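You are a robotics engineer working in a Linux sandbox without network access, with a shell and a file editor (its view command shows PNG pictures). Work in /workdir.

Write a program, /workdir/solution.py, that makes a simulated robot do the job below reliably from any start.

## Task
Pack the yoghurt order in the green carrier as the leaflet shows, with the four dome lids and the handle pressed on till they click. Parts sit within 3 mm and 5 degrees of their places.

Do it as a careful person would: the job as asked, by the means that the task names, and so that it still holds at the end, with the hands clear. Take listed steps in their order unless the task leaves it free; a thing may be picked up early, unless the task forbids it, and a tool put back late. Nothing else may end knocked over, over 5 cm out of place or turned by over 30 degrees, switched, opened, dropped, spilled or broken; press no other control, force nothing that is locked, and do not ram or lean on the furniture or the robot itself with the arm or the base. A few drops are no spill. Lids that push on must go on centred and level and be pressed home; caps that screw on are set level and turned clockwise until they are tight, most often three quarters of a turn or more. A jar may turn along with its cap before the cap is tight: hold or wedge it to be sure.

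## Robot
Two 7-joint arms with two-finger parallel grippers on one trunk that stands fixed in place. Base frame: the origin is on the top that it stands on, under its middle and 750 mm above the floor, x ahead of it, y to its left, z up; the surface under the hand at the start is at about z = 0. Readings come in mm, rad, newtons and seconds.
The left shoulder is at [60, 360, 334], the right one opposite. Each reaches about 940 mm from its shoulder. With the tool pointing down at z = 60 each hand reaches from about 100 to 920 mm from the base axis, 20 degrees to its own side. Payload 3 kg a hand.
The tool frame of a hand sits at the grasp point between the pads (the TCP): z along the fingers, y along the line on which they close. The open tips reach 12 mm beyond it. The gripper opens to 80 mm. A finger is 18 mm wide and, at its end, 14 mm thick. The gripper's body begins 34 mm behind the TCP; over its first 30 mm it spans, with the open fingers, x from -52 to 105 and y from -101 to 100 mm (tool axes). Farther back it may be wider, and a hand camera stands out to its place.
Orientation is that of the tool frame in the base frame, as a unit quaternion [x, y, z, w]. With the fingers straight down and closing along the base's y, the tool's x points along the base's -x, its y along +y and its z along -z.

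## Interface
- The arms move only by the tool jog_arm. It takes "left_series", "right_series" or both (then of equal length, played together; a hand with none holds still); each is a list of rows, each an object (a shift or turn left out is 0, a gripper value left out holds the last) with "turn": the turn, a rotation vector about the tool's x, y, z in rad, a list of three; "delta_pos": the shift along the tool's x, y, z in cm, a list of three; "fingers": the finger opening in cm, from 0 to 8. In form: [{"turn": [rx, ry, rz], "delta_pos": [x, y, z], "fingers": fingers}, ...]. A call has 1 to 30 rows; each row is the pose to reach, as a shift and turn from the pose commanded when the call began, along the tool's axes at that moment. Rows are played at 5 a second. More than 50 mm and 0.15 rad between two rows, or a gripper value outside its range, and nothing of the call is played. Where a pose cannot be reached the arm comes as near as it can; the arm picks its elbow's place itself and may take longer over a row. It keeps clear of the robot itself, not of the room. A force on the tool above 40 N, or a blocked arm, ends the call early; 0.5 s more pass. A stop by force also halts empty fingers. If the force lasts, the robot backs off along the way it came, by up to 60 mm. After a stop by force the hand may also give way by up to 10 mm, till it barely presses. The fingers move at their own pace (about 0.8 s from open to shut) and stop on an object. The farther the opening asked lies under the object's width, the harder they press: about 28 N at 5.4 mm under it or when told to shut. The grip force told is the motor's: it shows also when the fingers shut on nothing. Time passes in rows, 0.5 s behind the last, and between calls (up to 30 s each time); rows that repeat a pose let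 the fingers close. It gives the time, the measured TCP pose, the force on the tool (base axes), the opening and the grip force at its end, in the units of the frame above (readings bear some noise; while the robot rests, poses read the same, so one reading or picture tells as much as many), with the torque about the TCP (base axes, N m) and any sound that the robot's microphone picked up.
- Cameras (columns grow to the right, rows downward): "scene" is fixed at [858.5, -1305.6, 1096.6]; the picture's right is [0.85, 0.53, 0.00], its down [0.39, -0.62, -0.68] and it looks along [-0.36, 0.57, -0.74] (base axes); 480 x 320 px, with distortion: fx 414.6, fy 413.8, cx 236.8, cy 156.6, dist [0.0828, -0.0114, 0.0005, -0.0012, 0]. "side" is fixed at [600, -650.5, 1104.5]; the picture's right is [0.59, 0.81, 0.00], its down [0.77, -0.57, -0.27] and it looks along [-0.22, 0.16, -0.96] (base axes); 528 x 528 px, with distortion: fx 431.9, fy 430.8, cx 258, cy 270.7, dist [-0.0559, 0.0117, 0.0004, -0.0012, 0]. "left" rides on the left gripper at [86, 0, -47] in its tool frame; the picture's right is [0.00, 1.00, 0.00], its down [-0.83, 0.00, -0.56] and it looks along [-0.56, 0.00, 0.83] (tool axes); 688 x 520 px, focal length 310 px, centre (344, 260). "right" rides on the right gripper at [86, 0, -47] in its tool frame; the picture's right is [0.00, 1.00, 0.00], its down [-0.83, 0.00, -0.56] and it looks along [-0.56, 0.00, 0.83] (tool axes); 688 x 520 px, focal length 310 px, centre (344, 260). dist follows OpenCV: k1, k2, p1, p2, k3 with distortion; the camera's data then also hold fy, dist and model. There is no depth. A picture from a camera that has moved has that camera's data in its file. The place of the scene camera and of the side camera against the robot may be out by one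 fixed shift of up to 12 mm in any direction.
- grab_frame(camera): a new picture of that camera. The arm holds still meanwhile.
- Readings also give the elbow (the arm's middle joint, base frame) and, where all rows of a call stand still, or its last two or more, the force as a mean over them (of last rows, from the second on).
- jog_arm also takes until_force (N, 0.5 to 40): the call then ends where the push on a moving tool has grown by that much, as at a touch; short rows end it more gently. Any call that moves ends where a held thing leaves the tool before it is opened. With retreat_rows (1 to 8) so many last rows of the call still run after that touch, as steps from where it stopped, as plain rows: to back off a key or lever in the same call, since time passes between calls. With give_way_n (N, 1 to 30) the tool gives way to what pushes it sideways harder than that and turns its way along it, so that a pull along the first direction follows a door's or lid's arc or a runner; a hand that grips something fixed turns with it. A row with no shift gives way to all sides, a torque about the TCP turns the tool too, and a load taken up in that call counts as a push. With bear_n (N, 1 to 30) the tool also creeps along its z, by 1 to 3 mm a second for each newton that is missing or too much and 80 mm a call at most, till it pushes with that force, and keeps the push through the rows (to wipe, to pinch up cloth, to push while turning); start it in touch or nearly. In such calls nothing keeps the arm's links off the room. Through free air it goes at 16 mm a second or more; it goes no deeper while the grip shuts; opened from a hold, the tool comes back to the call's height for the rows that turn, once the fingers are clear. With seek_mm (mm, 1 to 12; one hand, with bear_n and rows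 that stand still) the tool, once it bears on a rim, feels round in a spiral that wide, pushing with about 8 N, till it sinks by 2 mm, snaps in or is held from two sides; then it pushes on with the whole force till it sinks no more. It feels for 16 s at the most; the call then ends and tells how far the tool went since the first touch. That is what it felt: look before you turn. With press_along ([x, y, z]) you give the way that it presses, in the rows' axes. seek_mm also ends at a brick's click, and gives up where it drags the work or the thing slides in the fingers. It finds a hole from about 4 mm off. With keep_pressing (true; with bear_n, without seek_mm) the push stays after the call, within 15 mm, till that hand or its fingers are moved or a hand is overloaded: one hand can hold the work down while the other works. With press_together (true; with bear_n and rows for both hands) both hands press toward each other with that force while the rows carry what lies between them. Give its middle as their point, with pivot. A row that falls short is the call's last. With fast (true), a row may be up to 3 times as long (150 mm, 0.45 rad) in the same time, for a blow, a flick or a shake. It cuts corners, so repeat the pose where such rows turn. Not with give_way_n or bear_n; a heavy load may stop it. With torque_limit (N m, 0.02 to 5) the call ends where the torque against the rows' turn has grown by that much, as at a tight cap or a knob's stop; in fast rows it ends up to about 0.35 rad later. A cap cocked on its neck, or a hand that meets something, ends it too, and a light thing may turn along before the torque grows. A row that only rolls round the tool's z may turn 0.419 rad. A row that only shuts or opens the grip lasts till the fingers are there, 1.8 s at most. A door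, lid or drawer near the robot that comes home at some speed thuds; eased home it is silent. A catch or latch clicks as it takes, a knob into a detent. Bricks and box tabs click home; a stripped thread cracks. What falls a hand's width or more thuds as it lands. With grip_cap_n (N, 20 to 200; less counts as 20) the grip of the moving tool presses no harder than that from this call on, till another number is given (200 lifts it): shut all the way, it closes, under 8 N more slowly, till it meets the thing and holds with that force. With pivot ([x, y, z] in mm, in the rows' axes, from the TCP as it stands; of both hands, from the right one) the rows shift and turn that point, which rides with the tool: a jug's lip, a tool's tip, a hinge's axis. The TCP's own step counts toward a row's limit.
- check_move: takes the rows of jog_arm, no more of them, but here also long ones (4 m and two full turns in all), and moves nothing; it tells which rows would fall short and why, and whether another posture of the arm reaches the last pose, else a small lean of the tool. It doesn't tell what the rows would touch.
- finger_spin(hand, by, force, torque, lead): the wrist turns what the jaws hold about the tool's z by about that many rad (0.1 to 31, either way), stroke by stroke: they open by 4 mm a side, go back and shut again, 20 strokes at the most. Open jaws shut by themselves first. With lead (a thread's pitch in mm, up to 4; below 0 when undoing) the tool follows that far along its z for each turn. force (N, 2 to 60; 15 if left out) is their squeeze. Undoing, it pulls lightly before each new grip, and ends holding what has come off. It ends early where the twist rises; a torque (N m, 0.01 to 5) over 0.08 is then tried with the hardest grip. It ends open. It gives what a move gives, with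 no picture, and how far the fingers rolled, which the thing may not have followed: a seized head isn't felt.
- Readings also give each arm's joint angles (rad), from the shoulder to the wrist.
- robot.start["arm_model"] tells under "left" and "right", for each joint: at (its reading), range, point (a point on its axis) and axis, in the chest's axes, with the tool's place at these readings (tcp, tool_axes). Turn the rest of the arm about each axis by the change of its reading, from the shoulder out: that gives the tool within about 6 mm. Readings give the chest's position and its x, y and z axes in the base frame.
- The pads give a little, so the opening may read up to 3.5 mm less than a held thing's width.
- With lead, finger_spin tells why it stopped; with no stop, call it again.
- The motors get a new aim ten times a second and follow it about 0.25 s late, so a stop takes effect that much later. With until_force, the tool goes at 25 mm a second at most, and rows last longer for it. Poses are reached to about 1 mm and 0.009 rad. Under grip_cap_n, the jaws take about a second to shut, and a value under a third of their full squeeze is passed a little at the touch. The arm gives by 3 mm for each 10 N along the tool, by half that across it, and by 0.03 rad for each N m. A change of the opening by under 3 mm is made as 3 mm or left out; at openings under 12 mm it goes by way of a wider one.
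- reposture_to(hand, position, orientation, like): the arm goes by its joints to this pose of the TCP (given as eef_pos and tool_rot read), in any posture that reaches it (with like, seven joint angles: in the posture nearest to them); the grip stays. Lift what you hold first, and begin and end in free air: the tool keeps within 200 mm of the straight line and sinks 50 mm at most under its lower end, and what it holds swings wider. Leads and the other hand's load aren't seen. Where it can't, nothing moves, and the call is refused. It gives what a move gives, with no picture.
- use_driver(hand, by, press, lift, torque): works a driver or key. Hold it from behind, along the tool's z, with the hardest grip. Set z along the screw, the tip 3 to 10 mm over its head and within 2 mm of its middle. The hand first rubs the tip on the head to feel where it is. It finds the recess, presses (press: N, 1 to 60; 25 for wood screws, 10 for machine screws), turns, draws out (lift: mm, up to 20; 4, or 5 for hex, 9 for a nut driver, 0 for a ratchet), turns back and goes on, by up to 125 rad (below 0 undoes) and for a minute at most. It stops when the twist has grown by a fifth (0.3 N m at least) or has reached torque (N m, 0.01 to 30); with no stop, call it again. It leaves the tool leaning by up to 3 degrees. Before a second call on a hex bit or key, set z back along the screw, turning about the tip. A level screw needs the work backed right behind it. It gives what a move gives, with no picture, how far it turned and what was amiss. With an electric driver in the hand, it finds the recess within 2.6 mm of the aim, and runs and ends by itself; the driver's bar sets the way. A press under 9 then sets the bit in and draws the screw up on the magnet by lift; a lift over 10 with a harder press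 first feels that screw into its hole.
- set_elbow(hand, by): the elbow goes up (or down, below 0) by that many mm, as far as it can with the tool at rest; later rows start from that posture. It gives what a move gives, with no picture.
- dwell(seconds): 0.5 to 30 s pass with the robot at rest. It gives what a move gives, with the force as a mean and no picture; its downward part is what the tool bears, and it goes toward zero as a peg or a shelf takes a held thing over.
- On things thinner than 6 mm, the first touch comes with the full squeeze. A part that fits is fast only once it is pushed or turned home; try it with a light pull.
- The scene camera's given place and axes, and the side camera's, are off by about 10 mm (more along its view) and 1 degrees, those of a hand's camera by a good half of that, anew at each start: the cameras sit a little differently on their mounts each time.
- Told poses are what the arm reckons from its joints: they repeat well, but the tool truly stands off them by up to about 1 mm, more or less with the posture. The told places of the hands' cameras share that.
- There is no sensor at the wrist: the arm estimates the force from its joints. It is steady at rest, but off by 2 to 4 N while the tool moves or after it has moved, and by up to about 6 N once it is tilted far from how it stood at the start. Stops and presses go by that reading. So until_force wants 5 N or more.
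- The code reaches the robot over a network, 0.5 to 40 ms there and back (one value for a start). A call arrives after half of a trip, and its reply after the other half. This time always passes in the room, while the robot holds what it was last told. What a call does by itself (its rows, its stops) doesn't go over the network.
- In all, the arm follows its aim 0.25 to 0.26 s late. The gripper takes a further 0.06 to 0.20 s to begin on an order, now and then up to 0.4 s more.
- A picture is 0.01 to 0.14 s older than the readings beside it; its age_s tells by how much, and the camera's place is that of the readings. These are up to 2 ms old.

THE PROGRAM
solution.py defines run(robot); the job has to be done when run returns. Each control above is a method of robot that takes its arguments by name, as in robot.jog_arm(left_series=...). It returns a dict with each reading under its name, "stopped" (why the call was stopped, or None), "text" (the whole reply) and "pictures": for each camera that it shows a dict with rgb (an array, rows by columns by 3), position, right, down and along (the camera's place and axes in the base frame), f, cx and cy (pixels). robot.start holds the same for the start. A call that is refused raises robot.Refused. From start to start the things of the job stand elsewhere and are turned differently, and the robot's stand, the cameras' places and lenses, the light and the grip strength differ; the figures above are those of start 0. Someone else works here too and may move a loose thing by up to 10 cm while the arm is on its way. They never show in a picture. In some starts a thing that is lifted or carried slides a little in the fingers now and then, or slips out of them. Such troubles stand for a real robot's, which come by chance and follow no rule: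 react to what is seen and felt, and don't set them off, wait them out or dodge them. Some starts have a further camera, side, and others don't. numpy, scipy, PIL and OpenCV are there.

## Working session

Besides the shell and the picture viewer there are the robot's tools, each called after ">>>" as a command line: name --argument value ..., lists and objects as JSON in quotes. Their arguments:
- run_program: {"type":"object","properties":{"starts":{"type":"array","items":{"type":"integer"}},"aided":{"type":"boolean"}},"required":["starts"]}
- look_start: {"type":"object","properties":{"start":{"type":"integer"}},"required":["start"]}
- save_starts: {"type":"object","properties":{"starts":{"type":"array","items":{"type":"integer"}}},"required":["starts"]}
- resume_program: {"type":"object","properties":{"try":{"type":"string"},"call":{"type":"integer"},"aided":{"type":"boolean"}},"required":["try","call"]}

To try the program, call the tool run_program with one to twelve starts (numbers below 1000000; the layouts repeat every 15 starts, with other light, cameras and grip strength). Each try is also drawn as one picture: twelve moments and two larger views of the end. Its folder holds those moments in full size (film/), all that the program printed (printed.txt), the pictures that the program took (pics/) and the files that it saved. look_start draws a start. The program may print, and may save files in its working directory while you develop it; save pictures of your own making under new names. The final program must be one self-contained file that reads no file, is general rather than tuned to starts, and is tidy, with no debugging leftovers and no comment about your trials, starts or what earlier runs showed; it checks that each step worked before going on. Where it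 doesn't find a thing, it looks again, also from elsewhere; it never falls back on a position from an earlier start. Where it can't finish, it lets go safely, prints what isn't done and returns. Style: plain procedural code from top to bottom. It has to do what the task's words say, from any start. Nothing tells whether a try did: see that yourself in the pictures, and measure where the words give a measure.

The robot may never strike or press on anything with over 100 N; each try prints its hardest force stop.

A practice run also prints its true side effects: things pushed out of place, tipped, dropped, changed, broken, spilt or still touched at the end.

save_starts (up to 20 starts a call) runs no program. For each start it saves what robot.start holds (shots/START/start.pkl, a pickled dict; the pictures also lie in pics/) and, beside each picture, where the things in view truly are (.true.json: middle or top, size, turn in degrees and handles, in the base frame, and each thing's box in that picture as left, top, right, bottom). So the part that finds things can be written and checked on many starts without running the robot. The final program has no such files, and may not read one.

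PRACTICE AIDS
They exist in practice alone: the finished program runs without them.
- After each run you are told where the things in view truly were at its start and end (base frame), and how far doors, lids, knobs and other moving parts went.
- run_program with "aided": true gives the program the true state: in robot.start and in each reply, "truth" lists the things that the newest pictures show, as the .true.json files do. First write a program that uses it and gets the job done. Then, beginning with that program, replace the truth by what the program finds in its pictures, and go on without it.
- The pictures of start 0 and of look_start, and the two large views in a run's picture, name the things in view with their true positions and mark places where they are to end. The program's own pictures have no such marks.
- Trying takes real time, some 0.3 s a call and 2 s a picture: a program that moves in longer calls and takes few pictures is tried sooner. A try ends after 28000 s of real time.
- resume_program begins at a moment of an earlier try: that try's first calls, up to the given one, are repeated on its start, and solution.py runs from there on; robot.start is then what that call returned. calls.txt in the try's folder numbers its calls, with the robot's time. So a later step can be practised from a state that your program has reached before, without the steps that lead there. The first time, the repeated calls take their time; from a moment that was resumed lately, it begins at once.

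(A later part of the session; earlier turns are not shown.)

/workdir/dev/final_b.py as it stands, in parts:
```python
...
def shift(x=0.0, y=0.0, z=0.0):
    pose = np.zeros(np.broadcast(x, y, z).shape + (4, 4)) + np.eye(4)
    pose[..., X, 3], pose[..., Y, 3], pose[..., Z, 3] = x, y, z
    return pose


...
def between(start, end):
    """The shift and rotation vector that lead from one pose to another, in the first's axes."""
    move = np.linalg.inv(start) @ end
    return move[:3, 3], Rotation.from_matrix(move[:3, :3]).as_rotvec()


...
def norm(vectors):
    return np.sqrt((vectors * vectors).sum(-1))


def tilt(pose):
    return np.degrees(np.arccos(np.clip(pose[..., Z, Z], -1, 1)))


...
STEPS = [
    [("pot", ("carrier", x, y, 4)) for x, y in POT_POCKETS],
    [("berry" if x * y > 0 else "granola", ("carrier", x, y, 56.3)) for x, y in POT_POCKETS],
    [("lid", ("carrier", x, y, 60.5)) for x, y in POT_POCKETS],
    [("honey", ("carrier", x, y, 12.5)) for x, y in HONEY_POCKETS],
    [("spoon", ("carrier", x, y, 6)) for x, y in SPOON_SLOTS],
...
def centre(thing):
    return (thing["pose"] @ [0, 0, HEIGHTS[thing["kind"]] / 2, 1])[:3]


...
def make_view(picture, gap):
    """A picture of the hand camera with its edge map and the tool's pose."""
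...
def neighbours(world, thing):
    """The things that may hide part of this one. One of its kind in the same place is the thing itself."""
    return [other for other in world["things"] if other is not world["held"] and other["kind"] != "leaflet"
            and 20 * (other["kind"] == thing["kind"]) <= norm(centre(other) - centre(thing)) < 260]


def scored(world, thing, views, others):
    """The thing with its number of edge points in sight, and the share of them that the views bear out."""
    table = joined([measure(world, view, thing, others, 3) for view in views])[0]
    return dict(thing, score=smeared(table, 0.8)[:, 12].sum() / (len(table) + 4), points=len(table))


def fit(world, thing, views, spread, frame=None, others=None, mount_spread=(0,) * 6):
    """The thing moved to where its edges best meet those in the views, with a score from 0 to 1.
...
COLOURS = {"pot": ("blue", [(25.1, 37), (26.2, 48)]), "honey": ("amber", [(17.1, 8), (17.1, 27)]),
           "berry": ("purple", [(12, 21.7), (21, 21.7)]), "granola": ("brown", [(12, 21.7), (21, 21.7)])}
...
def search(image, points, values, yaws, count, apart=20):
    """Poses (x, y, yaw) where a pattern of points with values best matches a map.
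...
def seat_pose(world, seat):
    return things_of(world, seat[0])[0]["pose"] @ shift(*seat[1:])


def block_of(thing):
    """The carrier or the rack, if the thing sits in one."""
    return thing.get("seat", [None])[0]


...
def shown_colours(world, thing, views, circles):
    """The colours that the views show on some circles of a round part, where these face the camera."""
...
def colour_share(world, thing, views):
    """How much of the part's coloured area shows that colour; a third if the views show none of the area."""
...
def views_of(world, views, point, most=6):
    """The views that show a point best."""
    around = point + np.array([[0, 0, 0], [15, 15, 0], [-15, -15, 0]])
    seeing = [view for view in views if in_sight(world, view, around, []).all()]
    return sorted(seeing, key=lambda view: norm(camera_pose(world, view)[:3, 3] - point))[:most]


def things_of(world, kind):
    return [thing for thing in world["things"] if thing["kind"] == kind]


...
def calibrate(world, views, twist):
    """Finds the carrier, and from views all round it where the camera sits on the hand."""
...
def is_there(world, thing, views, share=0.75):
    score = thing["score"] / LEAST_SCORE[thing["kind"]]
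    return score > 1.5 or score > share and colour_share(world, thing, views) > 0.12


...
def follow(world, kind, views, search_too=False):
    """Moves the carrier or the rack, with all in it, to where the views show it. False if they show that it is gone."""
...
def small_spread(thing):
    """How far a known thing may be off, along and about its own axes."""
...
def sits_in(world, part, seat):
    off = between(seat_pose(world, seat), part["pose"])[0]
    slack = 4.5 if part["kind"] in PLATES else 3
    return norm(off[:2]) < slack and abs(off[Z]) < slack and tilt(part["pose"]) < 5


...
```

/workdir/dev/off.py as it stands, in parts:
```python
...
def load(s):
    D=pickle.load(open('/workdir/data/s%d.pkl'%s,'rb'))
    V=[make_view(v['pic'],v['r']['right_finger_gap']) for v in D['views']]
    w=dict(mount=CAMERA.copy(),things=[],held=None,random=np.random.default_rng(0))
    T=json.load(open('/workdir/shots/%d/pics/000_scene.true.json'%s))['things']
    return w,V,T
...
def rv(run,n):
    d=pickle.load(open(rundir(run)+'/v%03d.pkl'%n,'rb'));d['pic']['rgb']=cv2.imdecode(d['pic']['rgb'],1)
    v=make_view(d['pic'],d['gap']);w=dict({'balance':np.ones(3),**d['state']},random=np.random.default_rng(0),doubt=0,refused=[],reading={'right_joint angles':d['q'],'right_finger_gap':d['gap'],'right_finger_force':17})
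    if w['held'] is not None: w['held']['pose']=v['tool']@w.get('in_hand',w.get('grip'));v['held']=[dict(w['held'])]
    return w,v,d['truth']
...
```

View /workdir/runs/037_start9227/film.png

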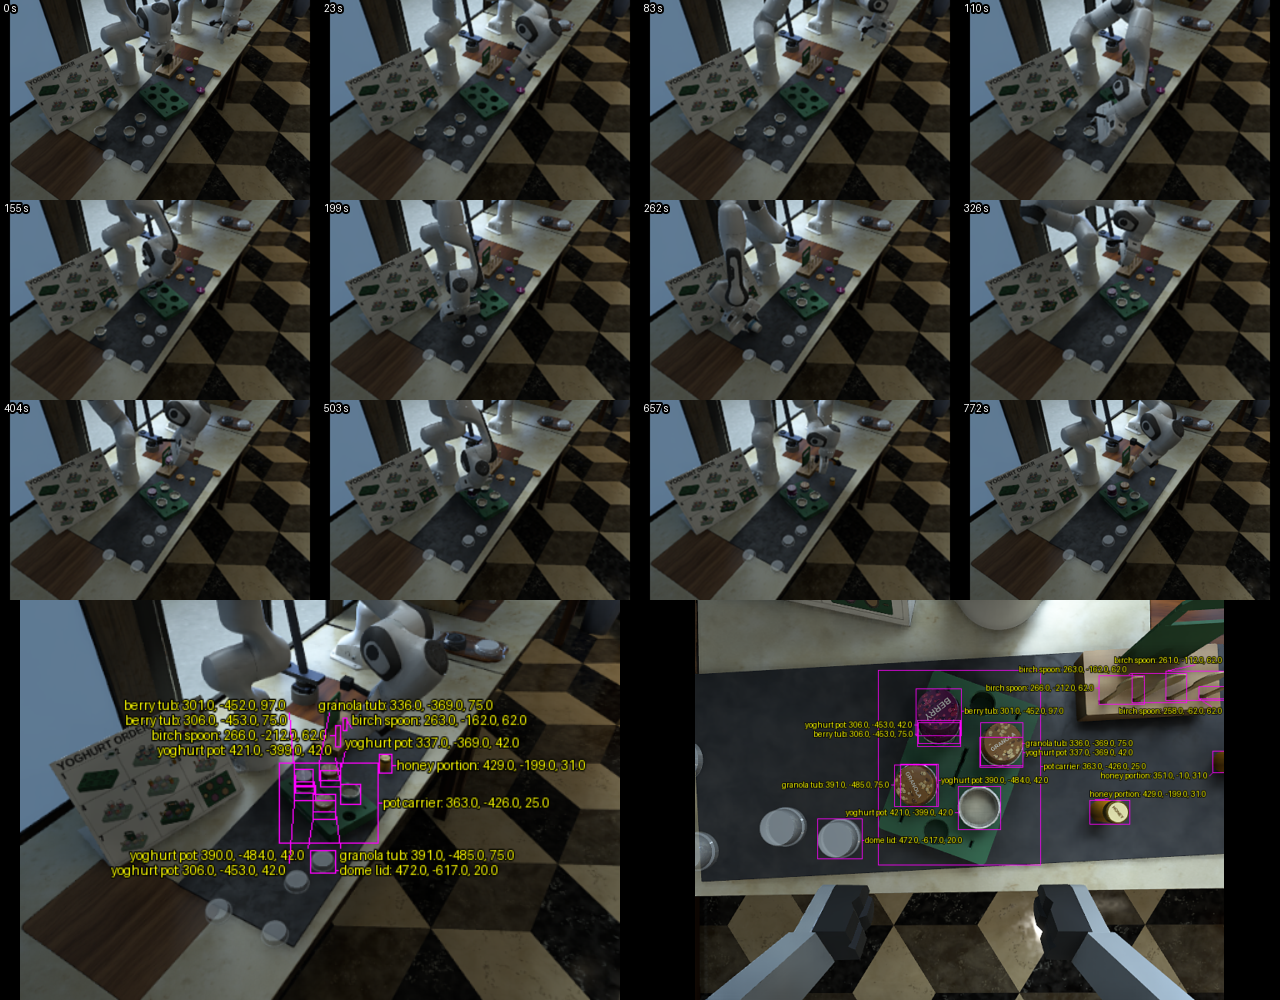

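```bash
cd /workdir && ls runs/037_start9227/pics | grep right.png | sed -n 52,104p | tr '\n' ' '; python3 - <<'E'
import glob,cv2,numpy as np,os
F=sorted(glob.glob('runs/037_start9227/pics/*right.png'))
ims=[]
for f in F[58:94]:
    im=cv2.resize(cv2.imread(f)[130:520,110:578],None,fx=.5,fy=.5,interpolation=cv2.INTER_AREA)
    im=np.clip(im*1.5,0,255).astype(np.uint8)
    cv2.putText(im,os.path.basename(f)[:3],(4,18),0,.6,(0,255,255),2);ims.append(im)
cv2.imwrite('pics/m.png',np.vstack([np.hstack(ims[i:i+6]) for i in range(0,36,6)]))
E
```

```text
165_right.png 167_right.png 172_right.png 175_right.png 177_right.png 183_right.png 186_right.png 188_right.png 193_right.png 195_right.png 197_right.png 202_right.png 205_right.png 208_right.png 212_right.png 214_right.png 219_right.png 224_right.png 229_right.png 231_right.png 235_right.png 238_right.png 240_right.png 245_right.png 251_right.png 255_right.png 258_right.png 261_right.png 263_right.png 267_right.png 273_right.png 277_right.png 281_right.png 283_right.png 285_right.png 289_right.png 295_right.png 299_right.png 304_right.png 306_right.png 313_right.png 315_right.png 317_right.png 320_right.png 322_right.png 327_right.png 329_right.png 331_right.png 335_right.png 341_right.png 343_right.png 345_right.png 347_right.png 
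```

View /workdir/pics/m.png

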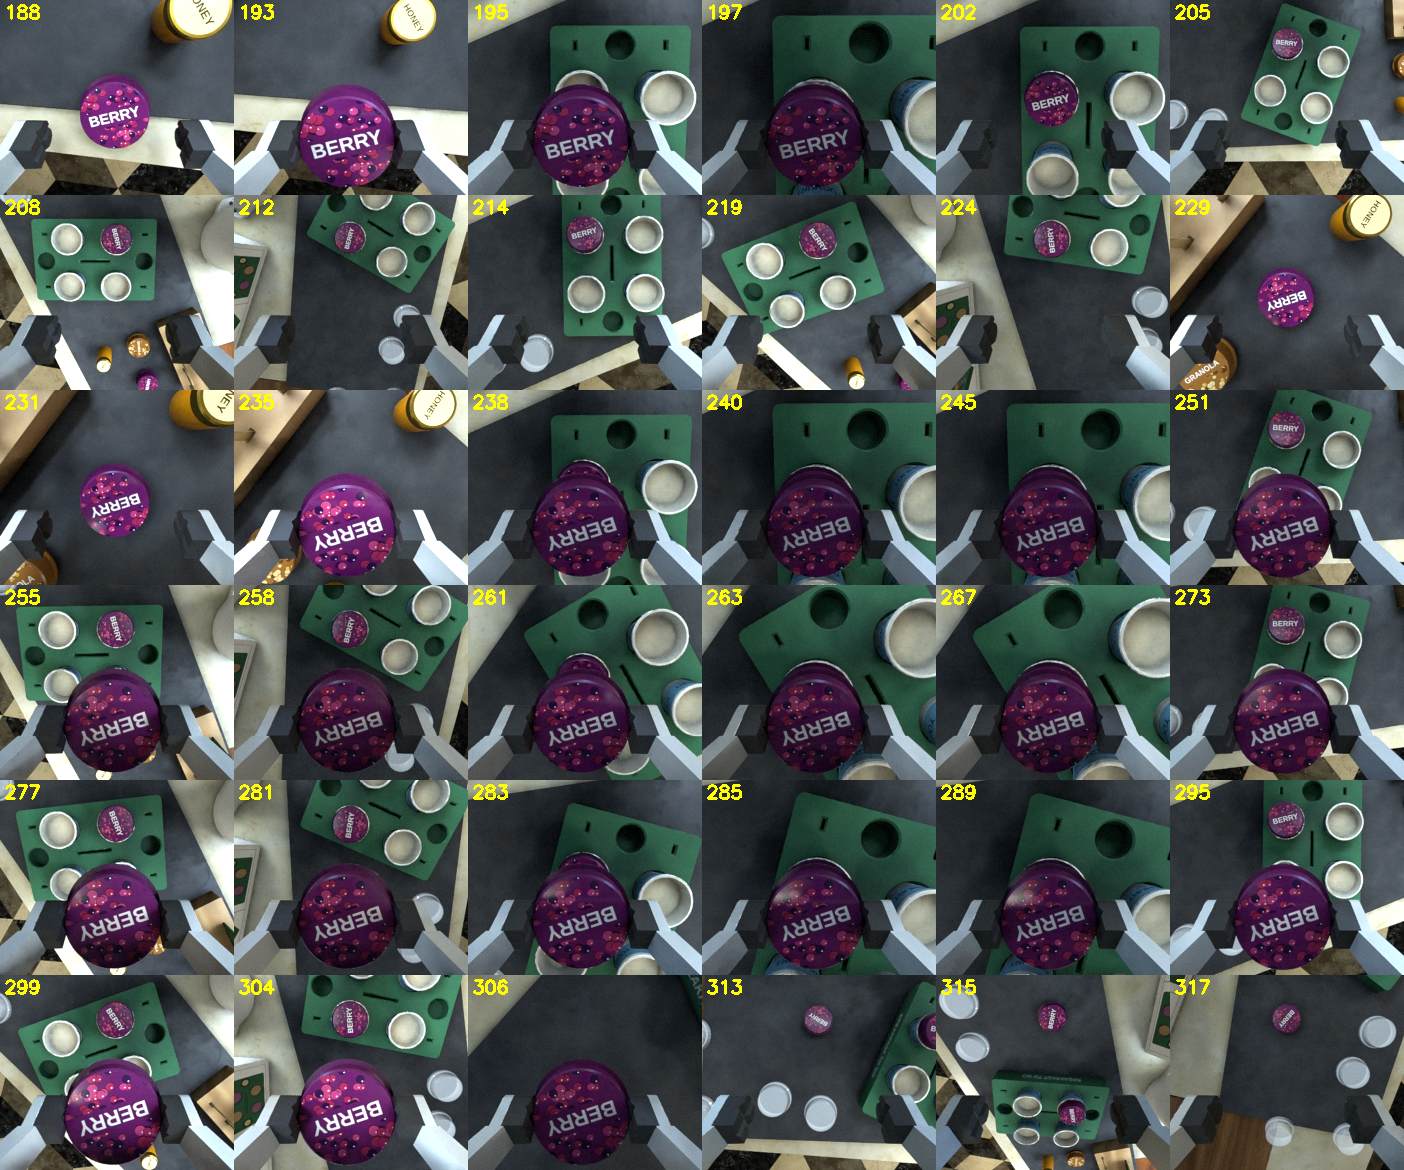

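```bash
cd /workdir && sed -n 160,178p runs/037_start9227/calls.txt | tr '\n' ';'; cat runs/037_start9227/pics/202_right.json | head -c 700; cat > solution.py <<'E'
def run(robot):
    r=robot.grab_frame(camera='right')
    for t in r['truth']:
        if t['name'] in('berry tub','pot carrier') or t['name']=='yoghurt pot' and t['centre'][0]<320: print(t)
E
python3 - <<'E'
import cv2,numpy as np
ims=[cv2.resize(cv2.imread('/workdir/runs/037_start9227/pics/%d_right.png'%n)[y:y+150,x:x+150],None,fx=2.6,fy=2.6,interpolation=cv2.INTER_CUBIC) for n,x,y in((202,270,255),(205,270,142),(208,268,142),(251,275,135))]
cv2.imwrite('/workdir/pics/m.png',np.hstack(ims))
E
```

```text
160 288.8 s jog_arm;161 288.9 s grab_frame;162 290.7 s jog_arm;163 292.8 s jog_arm;164 294.3 s jog_arm;165 294.3 s grab_frame;166 297.2 s reposture_to;167 297.2 s grab_frame;168 301.0 s jog_arm;169 301.0 s grab_frame;170 302.0 s jog_arm;171 303.7 s jog_arm;172 304.8 s jog_arm;173 308.0 s jog_arm;174 308.0 s grab_frame;175 309.5 s reposture_to;176 309.5 s grab_frame;177 311.8 s reposture_to;178 313.7 s reposture_to;{"position": [256.3, -436.2, 243.3], "right": [0.3448, 0.9387, -0.0042], "down": [0.9364, -0.3436, 0.0719], "along": [0.066, -0.0286, -0.9974], "f": 309.6, "cx": 344.0, "cy": 260.0, "age_s": 0.035}
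```

>>> resume_program --try "037_start9227" --call 174 --aided true

```text
start 9227: the program ran to its end; ended at 308 s after 1 calls; force stops 0; side effects: none; picture: runs/038_start9227/film.png
truly, at the start (base frame, mm): pot carrier middle [363.0, -426.0, 25.0], turned 160.0 degrees; yoghurt pot middle [145.0, -615.0, 25.0], turned -79.0 degrees; granola tub middle [343.0, -197.0, 19.0], turned 76.0 degrees; birch spoon middle [266.0, -212.0, 62.0], turned 93.0 degrees; yoghurt pot middle [241.0, -811.0, 38.0], turned -28.0 degrees; berry tub middle [504.0, -236.0, 19.0], turned 112.0 degrees; birch spoon middle [263.0, -162.0, 62.0], turned 93.0 degrees; yoghurt pot middle [356.0, -637.0, 38.0], turned 111.0 degrees; granola tub middle [517.0, -28.0, 16.0], turned 166.0 degrees; birch spoon middle [261.0, -112.0, 62.0], turned 93.0 degrees; yoghurt pot middle [363.0, -735.0, 38.0], turned 173.0 degrees; berry tub middle [355.0, -94.0, 19.0], turned -119.0 degrees; birch spoon middle [258.0, -62.0, 62.0], turned 93.0 degrees; honey portion middle [351.0, -1.0, 31.0], turned -79.0 degrees; honey portion middle [429.0, -199.0, 31.0], turned 39.0 degrees; dome lid middle [472.0, -617.0, 20.0], turned 93.0 degrees
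truly, at the end (base frame, mm): pot carrier middle [363.0, -426.0, 25.0], turned 160.0 degrees; yoghurt pot middle [421.0, -399.0, 42.0], turned -23.0 degrees; granola tub middle [343.0, -197.0, 19.0], turned 76.0 degrees; birch spoon middle [266.0, -212.0, 62.0], turned 93.0 degrees; yoghurt pot middle [337.0, -369.0, 42.0], turned 35.0 degrees; berry tub middle [304.0, -454.0, 75.0], turned 84.0 degrees; birch spoon middle [263.0, -162.0, 62.0], turned 93.0 degrees; yoghurt pot middle [390.0, -484.0, 42.0], turned 127.0 degrees; granola tub middle [517.0, -28.0, 16.0], turned 166.0 degrees; birch spoon middle [261.0, -112.0, 62.0], turned 93.0 degrees; yoghurt pot middle [305.0, -454.0, 42.0], turned 166.0 degrees; berry tub middle [355.0, -94.0, 19.0], turned -119.0 degrees; birch spoon middle [258.0, -62.0, 62.0], turned 93.0 degrees; honey portion middle [351.0, -1.0, 31.0], turned -79.0 degrees; honey portion middle [429.0, -199.0, 31.0], turned 39.0 degrees; dome lid middle [472.0, -617.0, 20.0], turned 93.0 degrees
{'name': 'pot carrier', 'centre': [363.0, -426.0, 25.0], 'size': [250.0, 170.0, 34.0], 'yaw': 160.0, 'tilt': 0, 'foot_top_z': [8.0, 42.0]}
{'name': 'berry tub', 'centre': [304.0, -454.0, 75.0], 'size': [57.0, 57.0, 22.0], 'yaw': 84.0, 'tilt': 0, 'foot_top_z': [64.0, 86.0]}
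{'name': 'yoghurt pot', 'centre': [305.0, -454.0, 42.0], 'size': [58.0, 58.0, 60.0], 'yaw': 166.0, 'tilt': 0, 'foot_top_z': [12.0, 72.0]}
{'name': 'berry tub', 'centre': [355.0, -94.0, 19.0], 'size': [57.0, 57.0, 22.0], 'yaw': -119.0, 'tilt': 0, 'foot_top_z': [8.0, 30.0]}
```

View /workdir/pics/m.png

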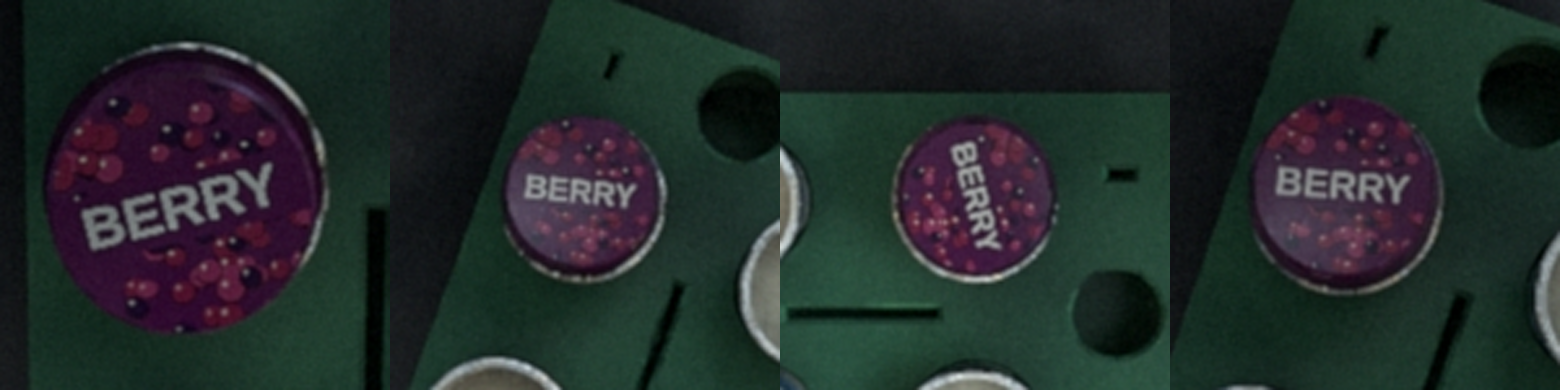

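```bash
cd /workdir && cp dev/final_b.py solution.py && cat dev/off.py && cat src/f_fit.py
```

```text
import pickle,time,sys,json,glob
for f in sorted(glob.glob(__import__('os').environ.get('SRC','/workdir/src')+'/[a-y]_*.py')): exec(compile(open(f).read(),f,'exec'))
np.set_printoptions(precision=2,suppress=True,linewidth=200)
cv2.setNumThreads(1)
def load(s):
    D=pickle.load(open('/workdir/data/s%d.pkl'%s,'rb'))
    V=[make_view(v['pic'],v['r']['right_finger_gap']) for v in D['views']]
    w=dict(mount=CAMERA.copy(),things=[],held=None,random=np.random.default_rng(0))
    T=json.load(open('/workdir/shots/%d/pics/000_scene.true.json'%s))['things']
    return w,V,T
def draw(w,view,things,sc=2,ctr=None,half=None,col=(255,0,0),others=()):
    rgb=(255*(view['rgb']/255.)**0.75).astype('uint8')
    if ctr is None: M=np.array([[sc,0,0],[0,sc,0.]]);size=(int(688*sc),int(520*sc))
    else:
        u=project(w,view,np.array([ctr],float))[0];M=np.array([[sc,0,half*sc-u[0]*sc],[0,sc,half*sc-u[1]*sc]]);size=(int(2*half*sc),)*2
    im=cv2.warpAffine(rgb,M,size,flags=cv2.INTER_CUBIC)
    for t in things:
        P=carried(t['pose'],edges(t['kind'],(np.linalg.inv(t['pose'])@camera_pose(w,view))[:3,3])[0])
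        P=P[in_sight(w,dict(view,held=[]),P,[o for o in others if o is not t])]
        if len(P)==0: continue
        for u in project(w,view,P):
            u=M@np.r_[u,1]
            if np.abs(u).max()<5000: cv2.circle(im,(int(round(u[0]*16)),int(round(u[1]*16))),12,col,-1,cv2.LINE_AA,4)
    return im
def sheet(ims,n,f='/workdir/pics/m.png'):
    ims=list(ims)
    while len(ims)%n: ims.append(ims[0]*0)
    cv2.imwrite(f,np.vstack([np.hstack(ims[i:i+n]) for i in range(0,len(ims),n)])[...,::-1])
def yaw_of(P): return np.degrees(np.arctan2(P[1,0],P[0,0]))
def pk(f):
    d=pickle.load(open(f,'rb'));return make_view(d['pic'],d['r']['right_finger_gap'])
VERB=False
def trace(*a):
    if VERB: print('   ',*a)
NAME={'pot':'yoghurt pot','berry':'berry tub','granola':'granola tub','honey':'honey portion','lid':'dome lid','spoon':'birch spoon','carrier':'pot carrier'}
def report(w,T):
    out=[]
    for kind in COUNTS:
        txt=kind[:3]+':'
        for t in things_of(w,kind):
            tr=min(T,key=lambda a:norm(centre(t)-a['centre']));d=centre(t)-tr['centre']
            txt+=' %.2f'%t.get('score',0)+('(e%.1f z%.1f t%d/%d)'%(norm(d[:2]),d[2],tilt(t['pose']),tr['tilt']) if norm(d)<12 and tr['name']==NAME.get(kind) else '[%d,%d,%.0f t%d]'%(*centre(t),tilt(t['pose'])))
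        out.append(txt+' MISSING'*missing(w,kind))
    return out
def rundir(run): return glob.glob('/workdir/runs/%03d_*'%run)[0] if isinstance(run,int) else '/workdir/runs/%03d_start%s'%(int(run.split(':')[0]),run.split(':')[1])
def rv(run,n):
    d=pickle.load(open(rundir(run)+'/v%03d.pkl'%n,'rb'));d['pic']['rgb']=cv2.imdecode(d['pic']['rgb'],1)
    v=make_view(d['pic'],d['gap']);w=dict({'balance':np.ones(3),**d['state']},random=np.random.default_rng(0),doubt=0,refused=[],reading={'right_joint angles':d['q'],'right_finger_gap':d['gap'],'right_finger_force':17})
    if w['held'] is not None: w['held']['pose']=v['tool']@w.get('in_hand',w.get('grip'));v['held']=[dict(w['held'])]
    return w,v,d['truth']
def turned(*a): return ()
def truth(*a): return ''
# ---------------------------------------------------------------- pictures, and fitting shapes to them


def make_view(picture, gap):
    """A picture of the hand camera with its edge map and the tool's pose."""
    told = shift(*picture["position"])
    told[:3, :3] = Rotation.from_matrix(np.c_[picture["right"], picture["down"], picture["along"]]).as_matrix()
    colour = cv2.GaussianBlur(picture["rgb"].astype(np.float32), (0, 0), 0.7)
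    across, down = cv2.Sobel(np.sqrt(colour + 8), -1, 1, 0), cv2.Sobel(np.sqrt(colour + 8), -1, 0, 1)
    tensor = np.dstack([(across * across).sum(2), (across * down).sum(2), (down * down).sum(2)])
    tensor /= np.percentile(tensor[..., 0] + tensor[..., 2], 35) + 0.1
    lens = picture["f"], np.array([picture["cx"], picture["cy"]]) - 0.5
    view = dict(rgb=picture["rgb"], colour=colour, tensor=tensor, lens=lens, tool=told @ np.linalg.inv(CAMERA), held=[])
    free = np.zeros(colour.shape[:2], np.uint8)
    free[4:-4, 4:-4] = 1
    for corners in box_corners(hand_boxes(gap)[:6]):
        outline = cv2.convexHull(pixels(view, carried(np.linalg.inv(CAMERA), corners)).astype(np.int32))
        cv2.fillConvexPoly(free, outline, 0)
    view["free"] = cv2.erode(free, np.ones((13, 13), np.uint8), borderValue=1)
    return view


def grab(world):
    return world["robot"].grab_frame(camera="right")["pictures"]["right"]


def look(world):
    view = make_view(grab(world), finger_gap(world))
    if world["held"]:
        view["held"] = [dict(world["held"], pose=view["tool"] @ world["in_hand"])]
    return view


def camera_pose(world, view):
    return view["tool"] @ world["mount"]


def pixels(view, seen):
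    focal, middle = view["lens"]
    return focal * seen[..., :2] / np.maximum(seen[..., 2:], 1) + middle


def project(world, view, points):
    return pixels(view, carried(np.linalg.inv(camera_pose(world, view)), points))


def sample(image, places, how=cv2.INTER_LINEAR):
    """An image's values at a table of pixel places; zero outside."""
    return cv2.remap(image, np.clip(places, -9, 9999).astype(np.float32), None, how)


def in_sight(world, view, points, others):
    """Which points lie in the picture and behind neither the fingers nor other things."""
    shown = sample(view["free"], project(world, view, points)[None], cv2.INTER_NEAREST)[0] > 0
    eye = camera_pose(world, view)[:3, 3]
    for other in others + view["held"]:
        planes = HULLS[other["kind"]] @ np.linalg.inv(other["pose"])
        start, rate = points @ planes[:, :3].T + planes[:, 3], (eye - points) @ planes[:, :3].T
        cut = -start / np.where(np.abs(rate) < 1e-9, 1e-9, rate)
        enters, leaves = np.where(rate < 0, cut, 0).max(1), np.where(rate >= 0, cut, 1).min(1)
        shown &= np.maximum(enters, 0) >= leaves
    return shown


def measure(world, view, thing, others, reach):
    """For each edge point in sight: the picture's edges across it, and how motions shift it.

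    The first is a table of edge strength (0 to 1) in quarter pixels, up to reach pixels to both
    sides. The second is in pixels for each step of the thing (6) and of the camera (6).
    """
    camera = camera_pose(world, view)
    points, ways = edges(thing["kind"], (np.linalg.inv(thing["pose"]) @ camera)[:3, 3])
    points, ways = carried(thing["pose"], points), ways @ thing["pose"][:3, :3].T
    shown = in_sight(world, view, points, others)
    if shown.sum() < 8:
        return np.zeros((0, 8 * reach + 1)), np.zeros((0, 12))
    points, ways = points[shown], ways[shown]
    seen = carried(np.linalg.inv(camera), points)
    places = pixels(view, seen)
    normals = (project(world, view, points + ways / 10) - places) @ [[0, 1], [-1, 0]]
    normals /= norm(normals)[:, None] + 1e-9
    offsets = np.arange(-4 * reach - 1, 4 * reach + 2) / 4
    tensor = sample(view["tensor"], places[:, None] + offsets[:, None] * normals[:, None], cv2.INTER_LANCZOS4)
    u, v = normals[:, :1], normals[:, 1:]
    energy = u * u * tensor[..., 0] + 2 * u * v * tensor[..., 1] + v * v * tensor[..., 2]
    total = np.maximum(tensor[..., 0] + tensor[..., 2], 0)
    strength = np.maximum(4 * energy - 3 * total, 0) / (total + 6) * (0.7 + 0.3 * total / (total + 150))
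    crests = (energy[:, 1:-1] > energy[:, :-2]) & (energy[:, 1:-1] >= energy[:, 2:])
    pull = np.c_[normals, -(normals * seen[:, :2]).sum(1) / seen[:, Z]] * view["lens"][0] / seen[:, 2:]
    outside = pull @ camera[:3, :3].T
    slopes = np.c_[outside, np.cross(points - centre(thing), outside), -pull, -np.cross(seen, pull)]
    return np.minimum(strength[:, 1:-1], 1) * crests, slopes


def smeared(table, width):
    """Each entry raised to the best of its neighbours along the row, the farther ones counting less."""
    best = table.copy()
    for step in range(1, min(int(10 * width), table.shape[1])):
        fade = np.exp(-0.5 * (step / 4 / width) ** 2)
        np.maximum(best[:, step:], fade * table[:, :-step], out=best[:, step:])
        np.maximum(best[:, :-step], fade * table[:, step:], out=best[:, :-step])
    return best


def neighbours(world, thing):
    """The things that may hide part of this one. One of its kind in the same place is the thing itself."""
    return [other for other in world["things"] if other is not world["held"] and other["kind"] != "leaflet"
            and 20 * (other["kind"] == thing["kind"]) <= norm(centre(other) - centre(thing)) < 260]


def scored(world, thing, views, others):
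    """The thing with its number of edge points in sight, and the share of them that the views bear out."""
    table = joined([measure(world, view, thing, others, 3) for view in views])[0]
    return dict(thing, score=smeared(table, 0.8)[:, 12].sum() / (len(table) + 4), points=len(table))


def fit(world, thing, views, spread, frame=None, others=None, mount_spread=(0,) * 6):
    """The thing moved to where its edges best meet those in the views, with a score from 0 to 1.

    spread tells how far its pose may be off along and about a frame's axes, its own if none is given
    (mm, degrees), and mount_spread the same for the camera on the hand, which is corrected as well.
    """
    others = neighbours(world, thing) if others is None else others
    frame = thing["pose"] @ shift(z=HEIGHTS[thing["kind"]] / 2) if frame is None else frame
    thing = dict(thing, score=0.0, points=0)
    basis = np.diag(np.r_[spread, mount_spread] * np.tile(np.repeat([1, np.pi / 180], 3), 2))
    basis[3:6] = frame[:3, :3] @ basis[3:6]
    basis[:3] = frame[:3, :3] @ basis[:3] + np.cross(basis[3:6], centre(thing) - frame[:3, 3], axis=0)
    basis = basis[:, basis.any(0)]
    taken = np.zeros(basis.shape[1])
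    for scale, width in ((1, 0), (0.4, 0), (0.15, 0), (0, 1.2), (0, 0.8), (0, 0.6)):
        reach = 3
        if scale:
            slopes = joined([measure(world, view, thing, others, 1) for view in views])[1] @ basis
            reach += int(min(2.5 * scale * norm(slopes).mean(), 45)) if len(slopes) else 0
        table, slopes = joined([measure(world, view, thing, others, reach) for view in views])
        if len(table) == 0:
            return thing
        if scale:
            step = coarse_step(world["random"], table, slopes @ basis, taken, scale)
        else:
            step = fine_step(table, slopes @ basis, taken, width)
        taken += step
        thing["pose"] = stepped(thing["pose"], basis[:6] @ step, centre(thing))
        world["mount"] = world["mount"] @ stepped(np.eye(4), basis[6:] @ step)
    return scored(world, thing, views, others)


def best_fit(world, thing, poses, views, spread, frame=None, others=None):
    """The best of the fits that begin at several poses."""
    fits = [fit(world, dict(thing, pose=pose), views, spread, frame, others) for pose in poses]
    return max(fits, key=lambda seen: seen["score"])


def coarse_step(random, table, slopes, taken, scale):
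    """Tries many steps at random, closing in on the one that brings most edge points onto edges."""
    rows = random.permutation(len(table))[:260]
    table, slopes = table[rows], slopes[rows]
    middle = table.shape[1] // 2
    mean, cover = np.zeros(len(taken)), scale ** 2 * np.eye(len(taken))
    for _ in range(5):
        width = np.sqrt(((slopes @ cover) * slopes).sum(1).mean()) / 5 + 0.6
        wide = np.pad(smeared(table, min(width, 3)), ((0, 0), (1, 1)))
        steps = random.multivariate_normal(mean, 1.3 * cover + 1e-6 * np.eye(len(taken)), 700)
        columns = np.clip(4 * steps @ slopes.T + middle + 1.5, 0, wide.shape[1] - 1).astype(int)
        gain = wide[np.arange(len(wide)), columns].mean(1) - 0.006 * norm(taken + steps) ** 2
        best = steps[np.argsort(-gain)[:25]]
        mean, cover = best[:8].mean(0), np.atleast_2d(np.cov(best.T))
    return mean


def fine_step(table, slopes, taken, width):
    """A least-squares step that takes each edge point to its nearest good edge."""
    offsets = (np.arange(table.shape[1]) - table.shape[1] // 2) / 4
    step = np.zeros(len(taken))
    for _ in range(3):
        fits = table * np.exp(-0.5 * ((offsets - (slopes @ step)[:, None]) / width) ** 2)
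        weighted = slopes.T * fits.max(1)
        step = np.linalg.solve(weighted @ slopes + np.eye(len(taken)), weighted @ offsets[fits.argmax(1)] - taken)
    return step
```

```bash
cd /workdir && cat > dev/t91.py <<'E'
# rebuild a world from the pictures of an unaided run, and repeat the check of the first berry tub
exec(open('dev/off.py').read())
import os
D='runs/037_start9227/pics/'
def pv(f,gap):
    p=json.load(open(f[:-4]+'.json'));p['rgb']=cv2.imread(f)[...,::-1].copy();return make_view(p,gap)
def N(n,gap): return pv(D+'%03d_right.png'%n,gap)
if __name__=='__main__':
    F=sorted(glob.glob(D+'*right.png'))[1:]
    V=[pv(f,79.9) for f in F[:17]]
    w=dict(things=[],held=None,random=np.random.default_rng(0),balance=np.ones(3),doubt=0,refused=[])
    look_around=lambda *a:V[12:17]
    VERB=True;print(calibrate(w,V[:12],0),w['balance']);VERB=False
    for k,s in STEPS[0]: w['things'].append(dict(kind=k,pose=seat_pose(w,s),seat=s))
    pickle.dump(w,open('/tmp/w9227.pkl','wb'))
    seat=('carrier',45,45,56.3);print(seat_pose(w,seat)[:3,3])
    for name,views in (('one',[N(202,59)]),('three',[N(n,59) for n in(205,208,212)]),('again',[N(n,59) for n in(214,219,224)])):
        VERB=True;follow(w,'carrier',views);VERB=False
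        for k in range(5):
            part=dict(kind='berry',pose=seat_pose(w,seat)@shift(*w['random'].normal(0,.6,2)))
            seen=fit(w,part,views,small_spread(part))
            print(name,'%.2f'%seen['score'],seen['points'],between(seat_pose(w,seat),seen['pose'])[0],'tilt %.1f'%tilt(seen['pose']),'colour %.2f'%colour_share(w,seen,views),is_there(w,seen,views),sits_in(w,seen,seat),'at seat %.2f'%scored(w,part,views,neighbours(w,part))['score'])
E
python3 dev/t91.py
```

```text
    calibrated 0.6788714573775186 [ 362.13 -426.35    8.  ] (array([ 2.08,  4.08, 10.92]), array([ 0., -0.,  0.]))
True [0.99 1.   0.94]
[ 304.36 -453.05   64.3 ]
    carrier 0.6825474400006868 136 [ 0.23 -0.35 -0.35]
one 0.48 117 [0.47 0.51 1.56] tilt 5.0 colour 0.90 True True at seat 0.31
one 0.47 119 [0.4  0.54 1.48] tilt 5.1 colour 0.90 True False at seat 0.30
one 0.47 119 [0.38 0.55 1.5 ] tilt 5.2 colour 0.90 True False at seat 0.34
one 0.48 117 [0.47 0.5  1.53] tilt 5.0 colour 0.90 True True at seat 0.19
one 0.44 85 [-1.04  1.61 -0.3 ] tilt 5.8 colour 0.90 True False at seat 0.27
    carrier 0.6710035994971796 635 [-0.39  0.22  0.25]
three 0.52 376 [-0.81 -0.16  5.11] tilt 2.0 colour 0.84 True False at seat 0.41
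three 0.52 378 [-0.88 -0.2   5.02] tilt 2.3 colour 0.84 True False at seat 0.38
three 0.52 377 [-0.99 -0.23  4.89] tilt 2.5 colour 0.84 True False at seat 0.36
three 0.52 377 [-0.86 -0.14  5.25] tilt 2.0 colour 0.84 True False at seat 0.41
three 0.52 378 [-0.91 -0.2   5.  ] tilt 2.3 colour 0.84 True False at seat 0.44
    carrier 0.6721555883922928 580 [ 0.12 -0.06 -0.09]
again 0.50 356 [-0.65  0.16  3.75] tilt 1.4 colour 0.87 True False at seat 0.43
again 0.50 355 [-0.64  0.16  3.73] tilt 1.3 colour 0.87 True False at seat 0.40
again 0.50 355 [-0.65  0.13  3.71] tilt 1.5 colour 0.87 True False at seat 0.33
again 0.44 260 [ 0.77  1.01 -1.37] tilt 1.5 colour 0.86 True True at seat 0.41
again 0.50 355 [-0.65  0.15  3.7 ] tilt 1.4 colour 0.87 True False at seat 0.40
```

```bash
cd /workdir && cat > dev/t92.py <<'E'
# all seat checks in logged runs: free fit against a fit held level in the seat
exec(open('dev/off.py').read())
import re
rows=[]
for d in sorted(sum([glob.glob('runs/'+g) for g in sys.argv[1:]],[])):
    kind=None;last=None;seen_one=False
    for l in open(d+'/log.txt'):
        m=re.search(r' PLAN (\w+)',l)
        if m: kind=m[1];seen_one=False
        m=re.search(r'view (\d+)',l)
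        if m: last=int(m[1])
        m=re.search(r'confirm ([\d.]+) (\d+) \[(.*?)\] ([\d.]+)',l)
        if m: rows.append((kind,d[5:],last,seen_one,float(m[1]),[float(x) for x in m[3].split()],float(m[4])));seen_one=True
pickle.dump(rows,open('/tmp/confirms.pkl','wb'))
for k in ('pot','berry','granola','honey','spoon'):
    R=[r for r in rows if r[0]==k and not r[3]];o=np.array([r[5] for r in R]);t=np.array([r[6] for r in R])
    print(k,len(R),'second looks',sum(r[0]==k and r[3] for r in rows),'z',np.percentile(o[:,2],[0,5,50,95,100]),'xy',np.percentile(norm(o[:,:2]),[50,95,100]),'tilt',np.percentile(t,[50,95,100]))
for r in rows:
    if r[3]: print(r)
E
python3 dev/t92.py '014_*' '023_*' '031_*' '035_*'; sed -n '/^def surface/,/^HULLS/p' src/e_shape.py
```

```text
pot 156 second looks 0 z [0.5 0.8 1.1 1.5 1.8] xy [0.6  1.39 2.02] tilt [0.52 1.45 2.54]
berry 78 second looks 3 z [-1.9  -0.9   0.4   1.71  2.4 ] xy [1.   2.62 3.58] tilt [1.41 4.29 5.98]
granola 79 second looks 5 z [-0.7  -0.4   0.6   1.71  3.2 ] xy [1.17 2.4  4.03] tilt [1.22 3.63 7.71]
honey 78 second looks 0 z [-0.7 -0.6  0.2  1.5  1.9] xy [0.71 2.32 2.97] tilt [0.67 2.33 4.69]
spoon 156 second looks 1 z [-0.7  -0.03  0.9   2.    3.1 ] xy [0.84 2.44 4.81] tilt [0.92 2.23 4.27]
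('granola', '014_start30', 73, True, 0.57, [0.4, -0.5, 3.7], 1.96)
('granola', '014_start33', 58, True, 0.48, [0.6, 0.3, 0.5], 4.67)
('granola', '014_start36', 86, True, 0.43, [-1.4, -0.4, 1.9], 0.62)
('spoon', '014_start36', 127, True, 0.47, [-0.4, 0.6, 1.5], 1.63)
('berry', '023_start109', 69, True, 0.55, [0.2, 0.6, -0.8], 4.59)
('berry', '031_start201', 77, True, 0.42, [-1.1, -1.3, 1.5], 2.74)
('berry', '031_start206', 57, True, 0.51, [-1.2, -1.8, 1.4], 3.47)
('granola', '035_start227', 94, True, 0.56, [0.1, 1.1, -2.2], 0.95)
('granola', '035_start228', 83, True, 0.58, [1.1, -0.4, -1.4], 0.5)
def surface(kind):
    """Points all over a thing's surface, in its frame."""
    if kind == "leaflet":
        points = grid(span(0, 1, 0.1), span(-0.5, 0.5, 0.025), span(0, 1, 0.04))
        back, side, level = points[(points[:, X] == 0) | (np.abs(points[:, Y]) == 0.5)].T
        depth = LEAFLET_HEIGHT / np.tan(LEAFLET_SLOPE)
        return np.c_[-depth * (level + back * (1 - level)), LEAFLET_WIDTH * side, LEAFLET_HEIGHT * level]
    if kind in BLOCKS:
        length, width, top, _ = BLOCKS[kind]
        return np.vstack([grid(span(-length / 2, length / 2, 11), span(-width / 2, width / 2, 11), [top])]
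                         + [rectangle(0, 0, z, length / 2, width / 2, 8)[0] for z in span(0, top, 12)])
    if kind in PLATES:
        thickness, half = PLATES[kind]
        return np.vstack([polygon(mirrored(half) * [share, 1, 1] + [0, side * thickness / 2, 0], 6)[0]
                          for side in (1, -1) for share in span(0, 1, 12 / np.max(half, 0)[0])[1:]])
    radii, levels = np.transpose(PROFILES[kind])
    bands = [(np.interp(z, levels, radii), z) for z in span(0, levels[-1], 11)[1:-1]]
    tops = [(r, levels[-1]) for r in span(0, radii[-1], 11)[:-1]]
    return np.vstack([circle(0, 0, z, r, int(r) + 2)[0] for r, z in PROFILES[kind] + bands + tops])


def hull_planes(points):
    return np.unique(ConvexHull(points).equations.round(3), axis=0)


KINDS = [*PROFILES, *PLATES, *BLOCKS, "leaflet"]
SURFACES = {kind: surface(kind) for kind in KINDS}
HEIGHTS = {kind: SURFACES[kind][:, Z].max() for kind in KINDS}
HULLS = {kind: hull_planes(np.vstack([circle(0, 0, z, r + 0.5, 12)[0] for r, z in PROFILES[kind]])
```

```bash
cd /workdir && cat > dev/t93.py <<'E'
exec(open('dev/off.py').read())
import re
for d in sorted(sum([glob.glob('runs/'+g) for g in('014_*','023_*','031_*','033_*','034_*','035_*')],[])):
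    L=open(d+'/log.txt').read().split('\n');at=None
    c=[np.array(m[1].split(),float) for l in L for m in [re.search(r'calibrated [\d.]+ \[(.*?)\]',l)] if m][0]
    for i,l in enumerate(L):
        m=re.search(r'PLAN (\w+) .*?\[(.*?)\]',l)
        if m: kind,at=m[1],np.array(m[2].split(),float)
        m=re.search(r'LOST ([\d.]+) ([\d.]+) \[(.*?)\]',l)
        if m and float(m[2])<1.5:
            p=np.array(m[3].split(),float);print(d[5:],kind,'from pick %.0f, from carrier %.0f, z %.0f'%(norm(p[:2]-at[:2]),norm(p[:2]-c[:2]),p[2]),end=' | ')
print()
# colour share of tubs with and without a lid, in the last views of steps
out={}
for d in sorted(glob.glob('runs/031_*')+glob.glob('runs/023_*')):
    run=d[5:8].lstrip('0')+':'+d.split('start')[1];F=sorted(glob.glob(d+'/v*.pkl'))
    for n in range(len(F)-1,40,-7):
        w,v,T=rv(run,n)
        if w['held'] is not None: continue
        for t in w['things']:
            if t['kind'] in('berry','granola') and block_of(t)=='carrier' and views_of(w,[v],centre(t)):
                lid=[o for o in things_of(w,'lid') if o.get('seat',())[:3]==t['seat'][:3]]
                w2=dict(w,things=[o for o in w['things'] if o['kind']!='lid']);C=shown_colours(w2,t,[v],COLOURS[t['kind']][1])
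                if len(C)>30:
                    C=C*w['balance']+4;out.setdefault((t['kind'],bool(lid)),[]).append((colour_share(w2,t,[v]),np.median(C.min(1)/C.max(1))))
for k,a in sorted(out.items()): a=np.array(a);print(k,len(a),'share',np.percentile(a[:,0],[0,10,50,90,100]),'pale',np.percentile(a[:,1],[0,10,50,90,100]))
E
OMP_NUM_THREADS=1 python3 dev/t93.py
```

```text
014_start35 honey from pick 1, from carrier 380, z 109 | 014_start38 pot from pick 108, from carrier 156, z 136 | 014_start40 lid from pick 26, from carrier 189, z 107 | 014_start42 berry from pick 97, from carrier 154, z 141 | 014_start42 honey from pick 12, from carrier 518, z 65 | 023_start109 pot from pick 260, from carrier 259, z 100 | 031_start200 pot from pick 0, from carrier 164, z 100 | 031_start201 lid from pick 0, from carrier 302, z 82 | 031_start203 pot from pick 1, from carrier 433, z 119 | 031_start207 pot from pick 2, from carrier 191, z 118 | 031_start207 pot from pick 1, from carrier 248, z 104 | 031_start210 honey from pick 2, from carrier 346, z 108 | 033_start221 pot from pick 16, from carrier 248, z 69 | 033_start221 pot from pick 223, from carrier 202, z 99 | 034_start217 pot from pick 1, from carrier 344, z 118 | 
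('berry', False) 3 share [0.76 0.78 0.84 0.84 0.84] pale [0.43 0.45 0.54 0.6  0.61]
('berry', True) 53 share [0.02 0.02 0.02 0.02 0.02] pale [0.79 0.88 0.92 0.94 0.95]
('granola', False) 4 share [0.84 0.86 0.91 0.94 0.94] pale [0.38 0.4  0.48 0.55 0.55]
('granola', True) 53 share [0.02 0.02 0.02 0.02 0.02] pale [0.85 0.91 0.96 0.98 0.99]
```

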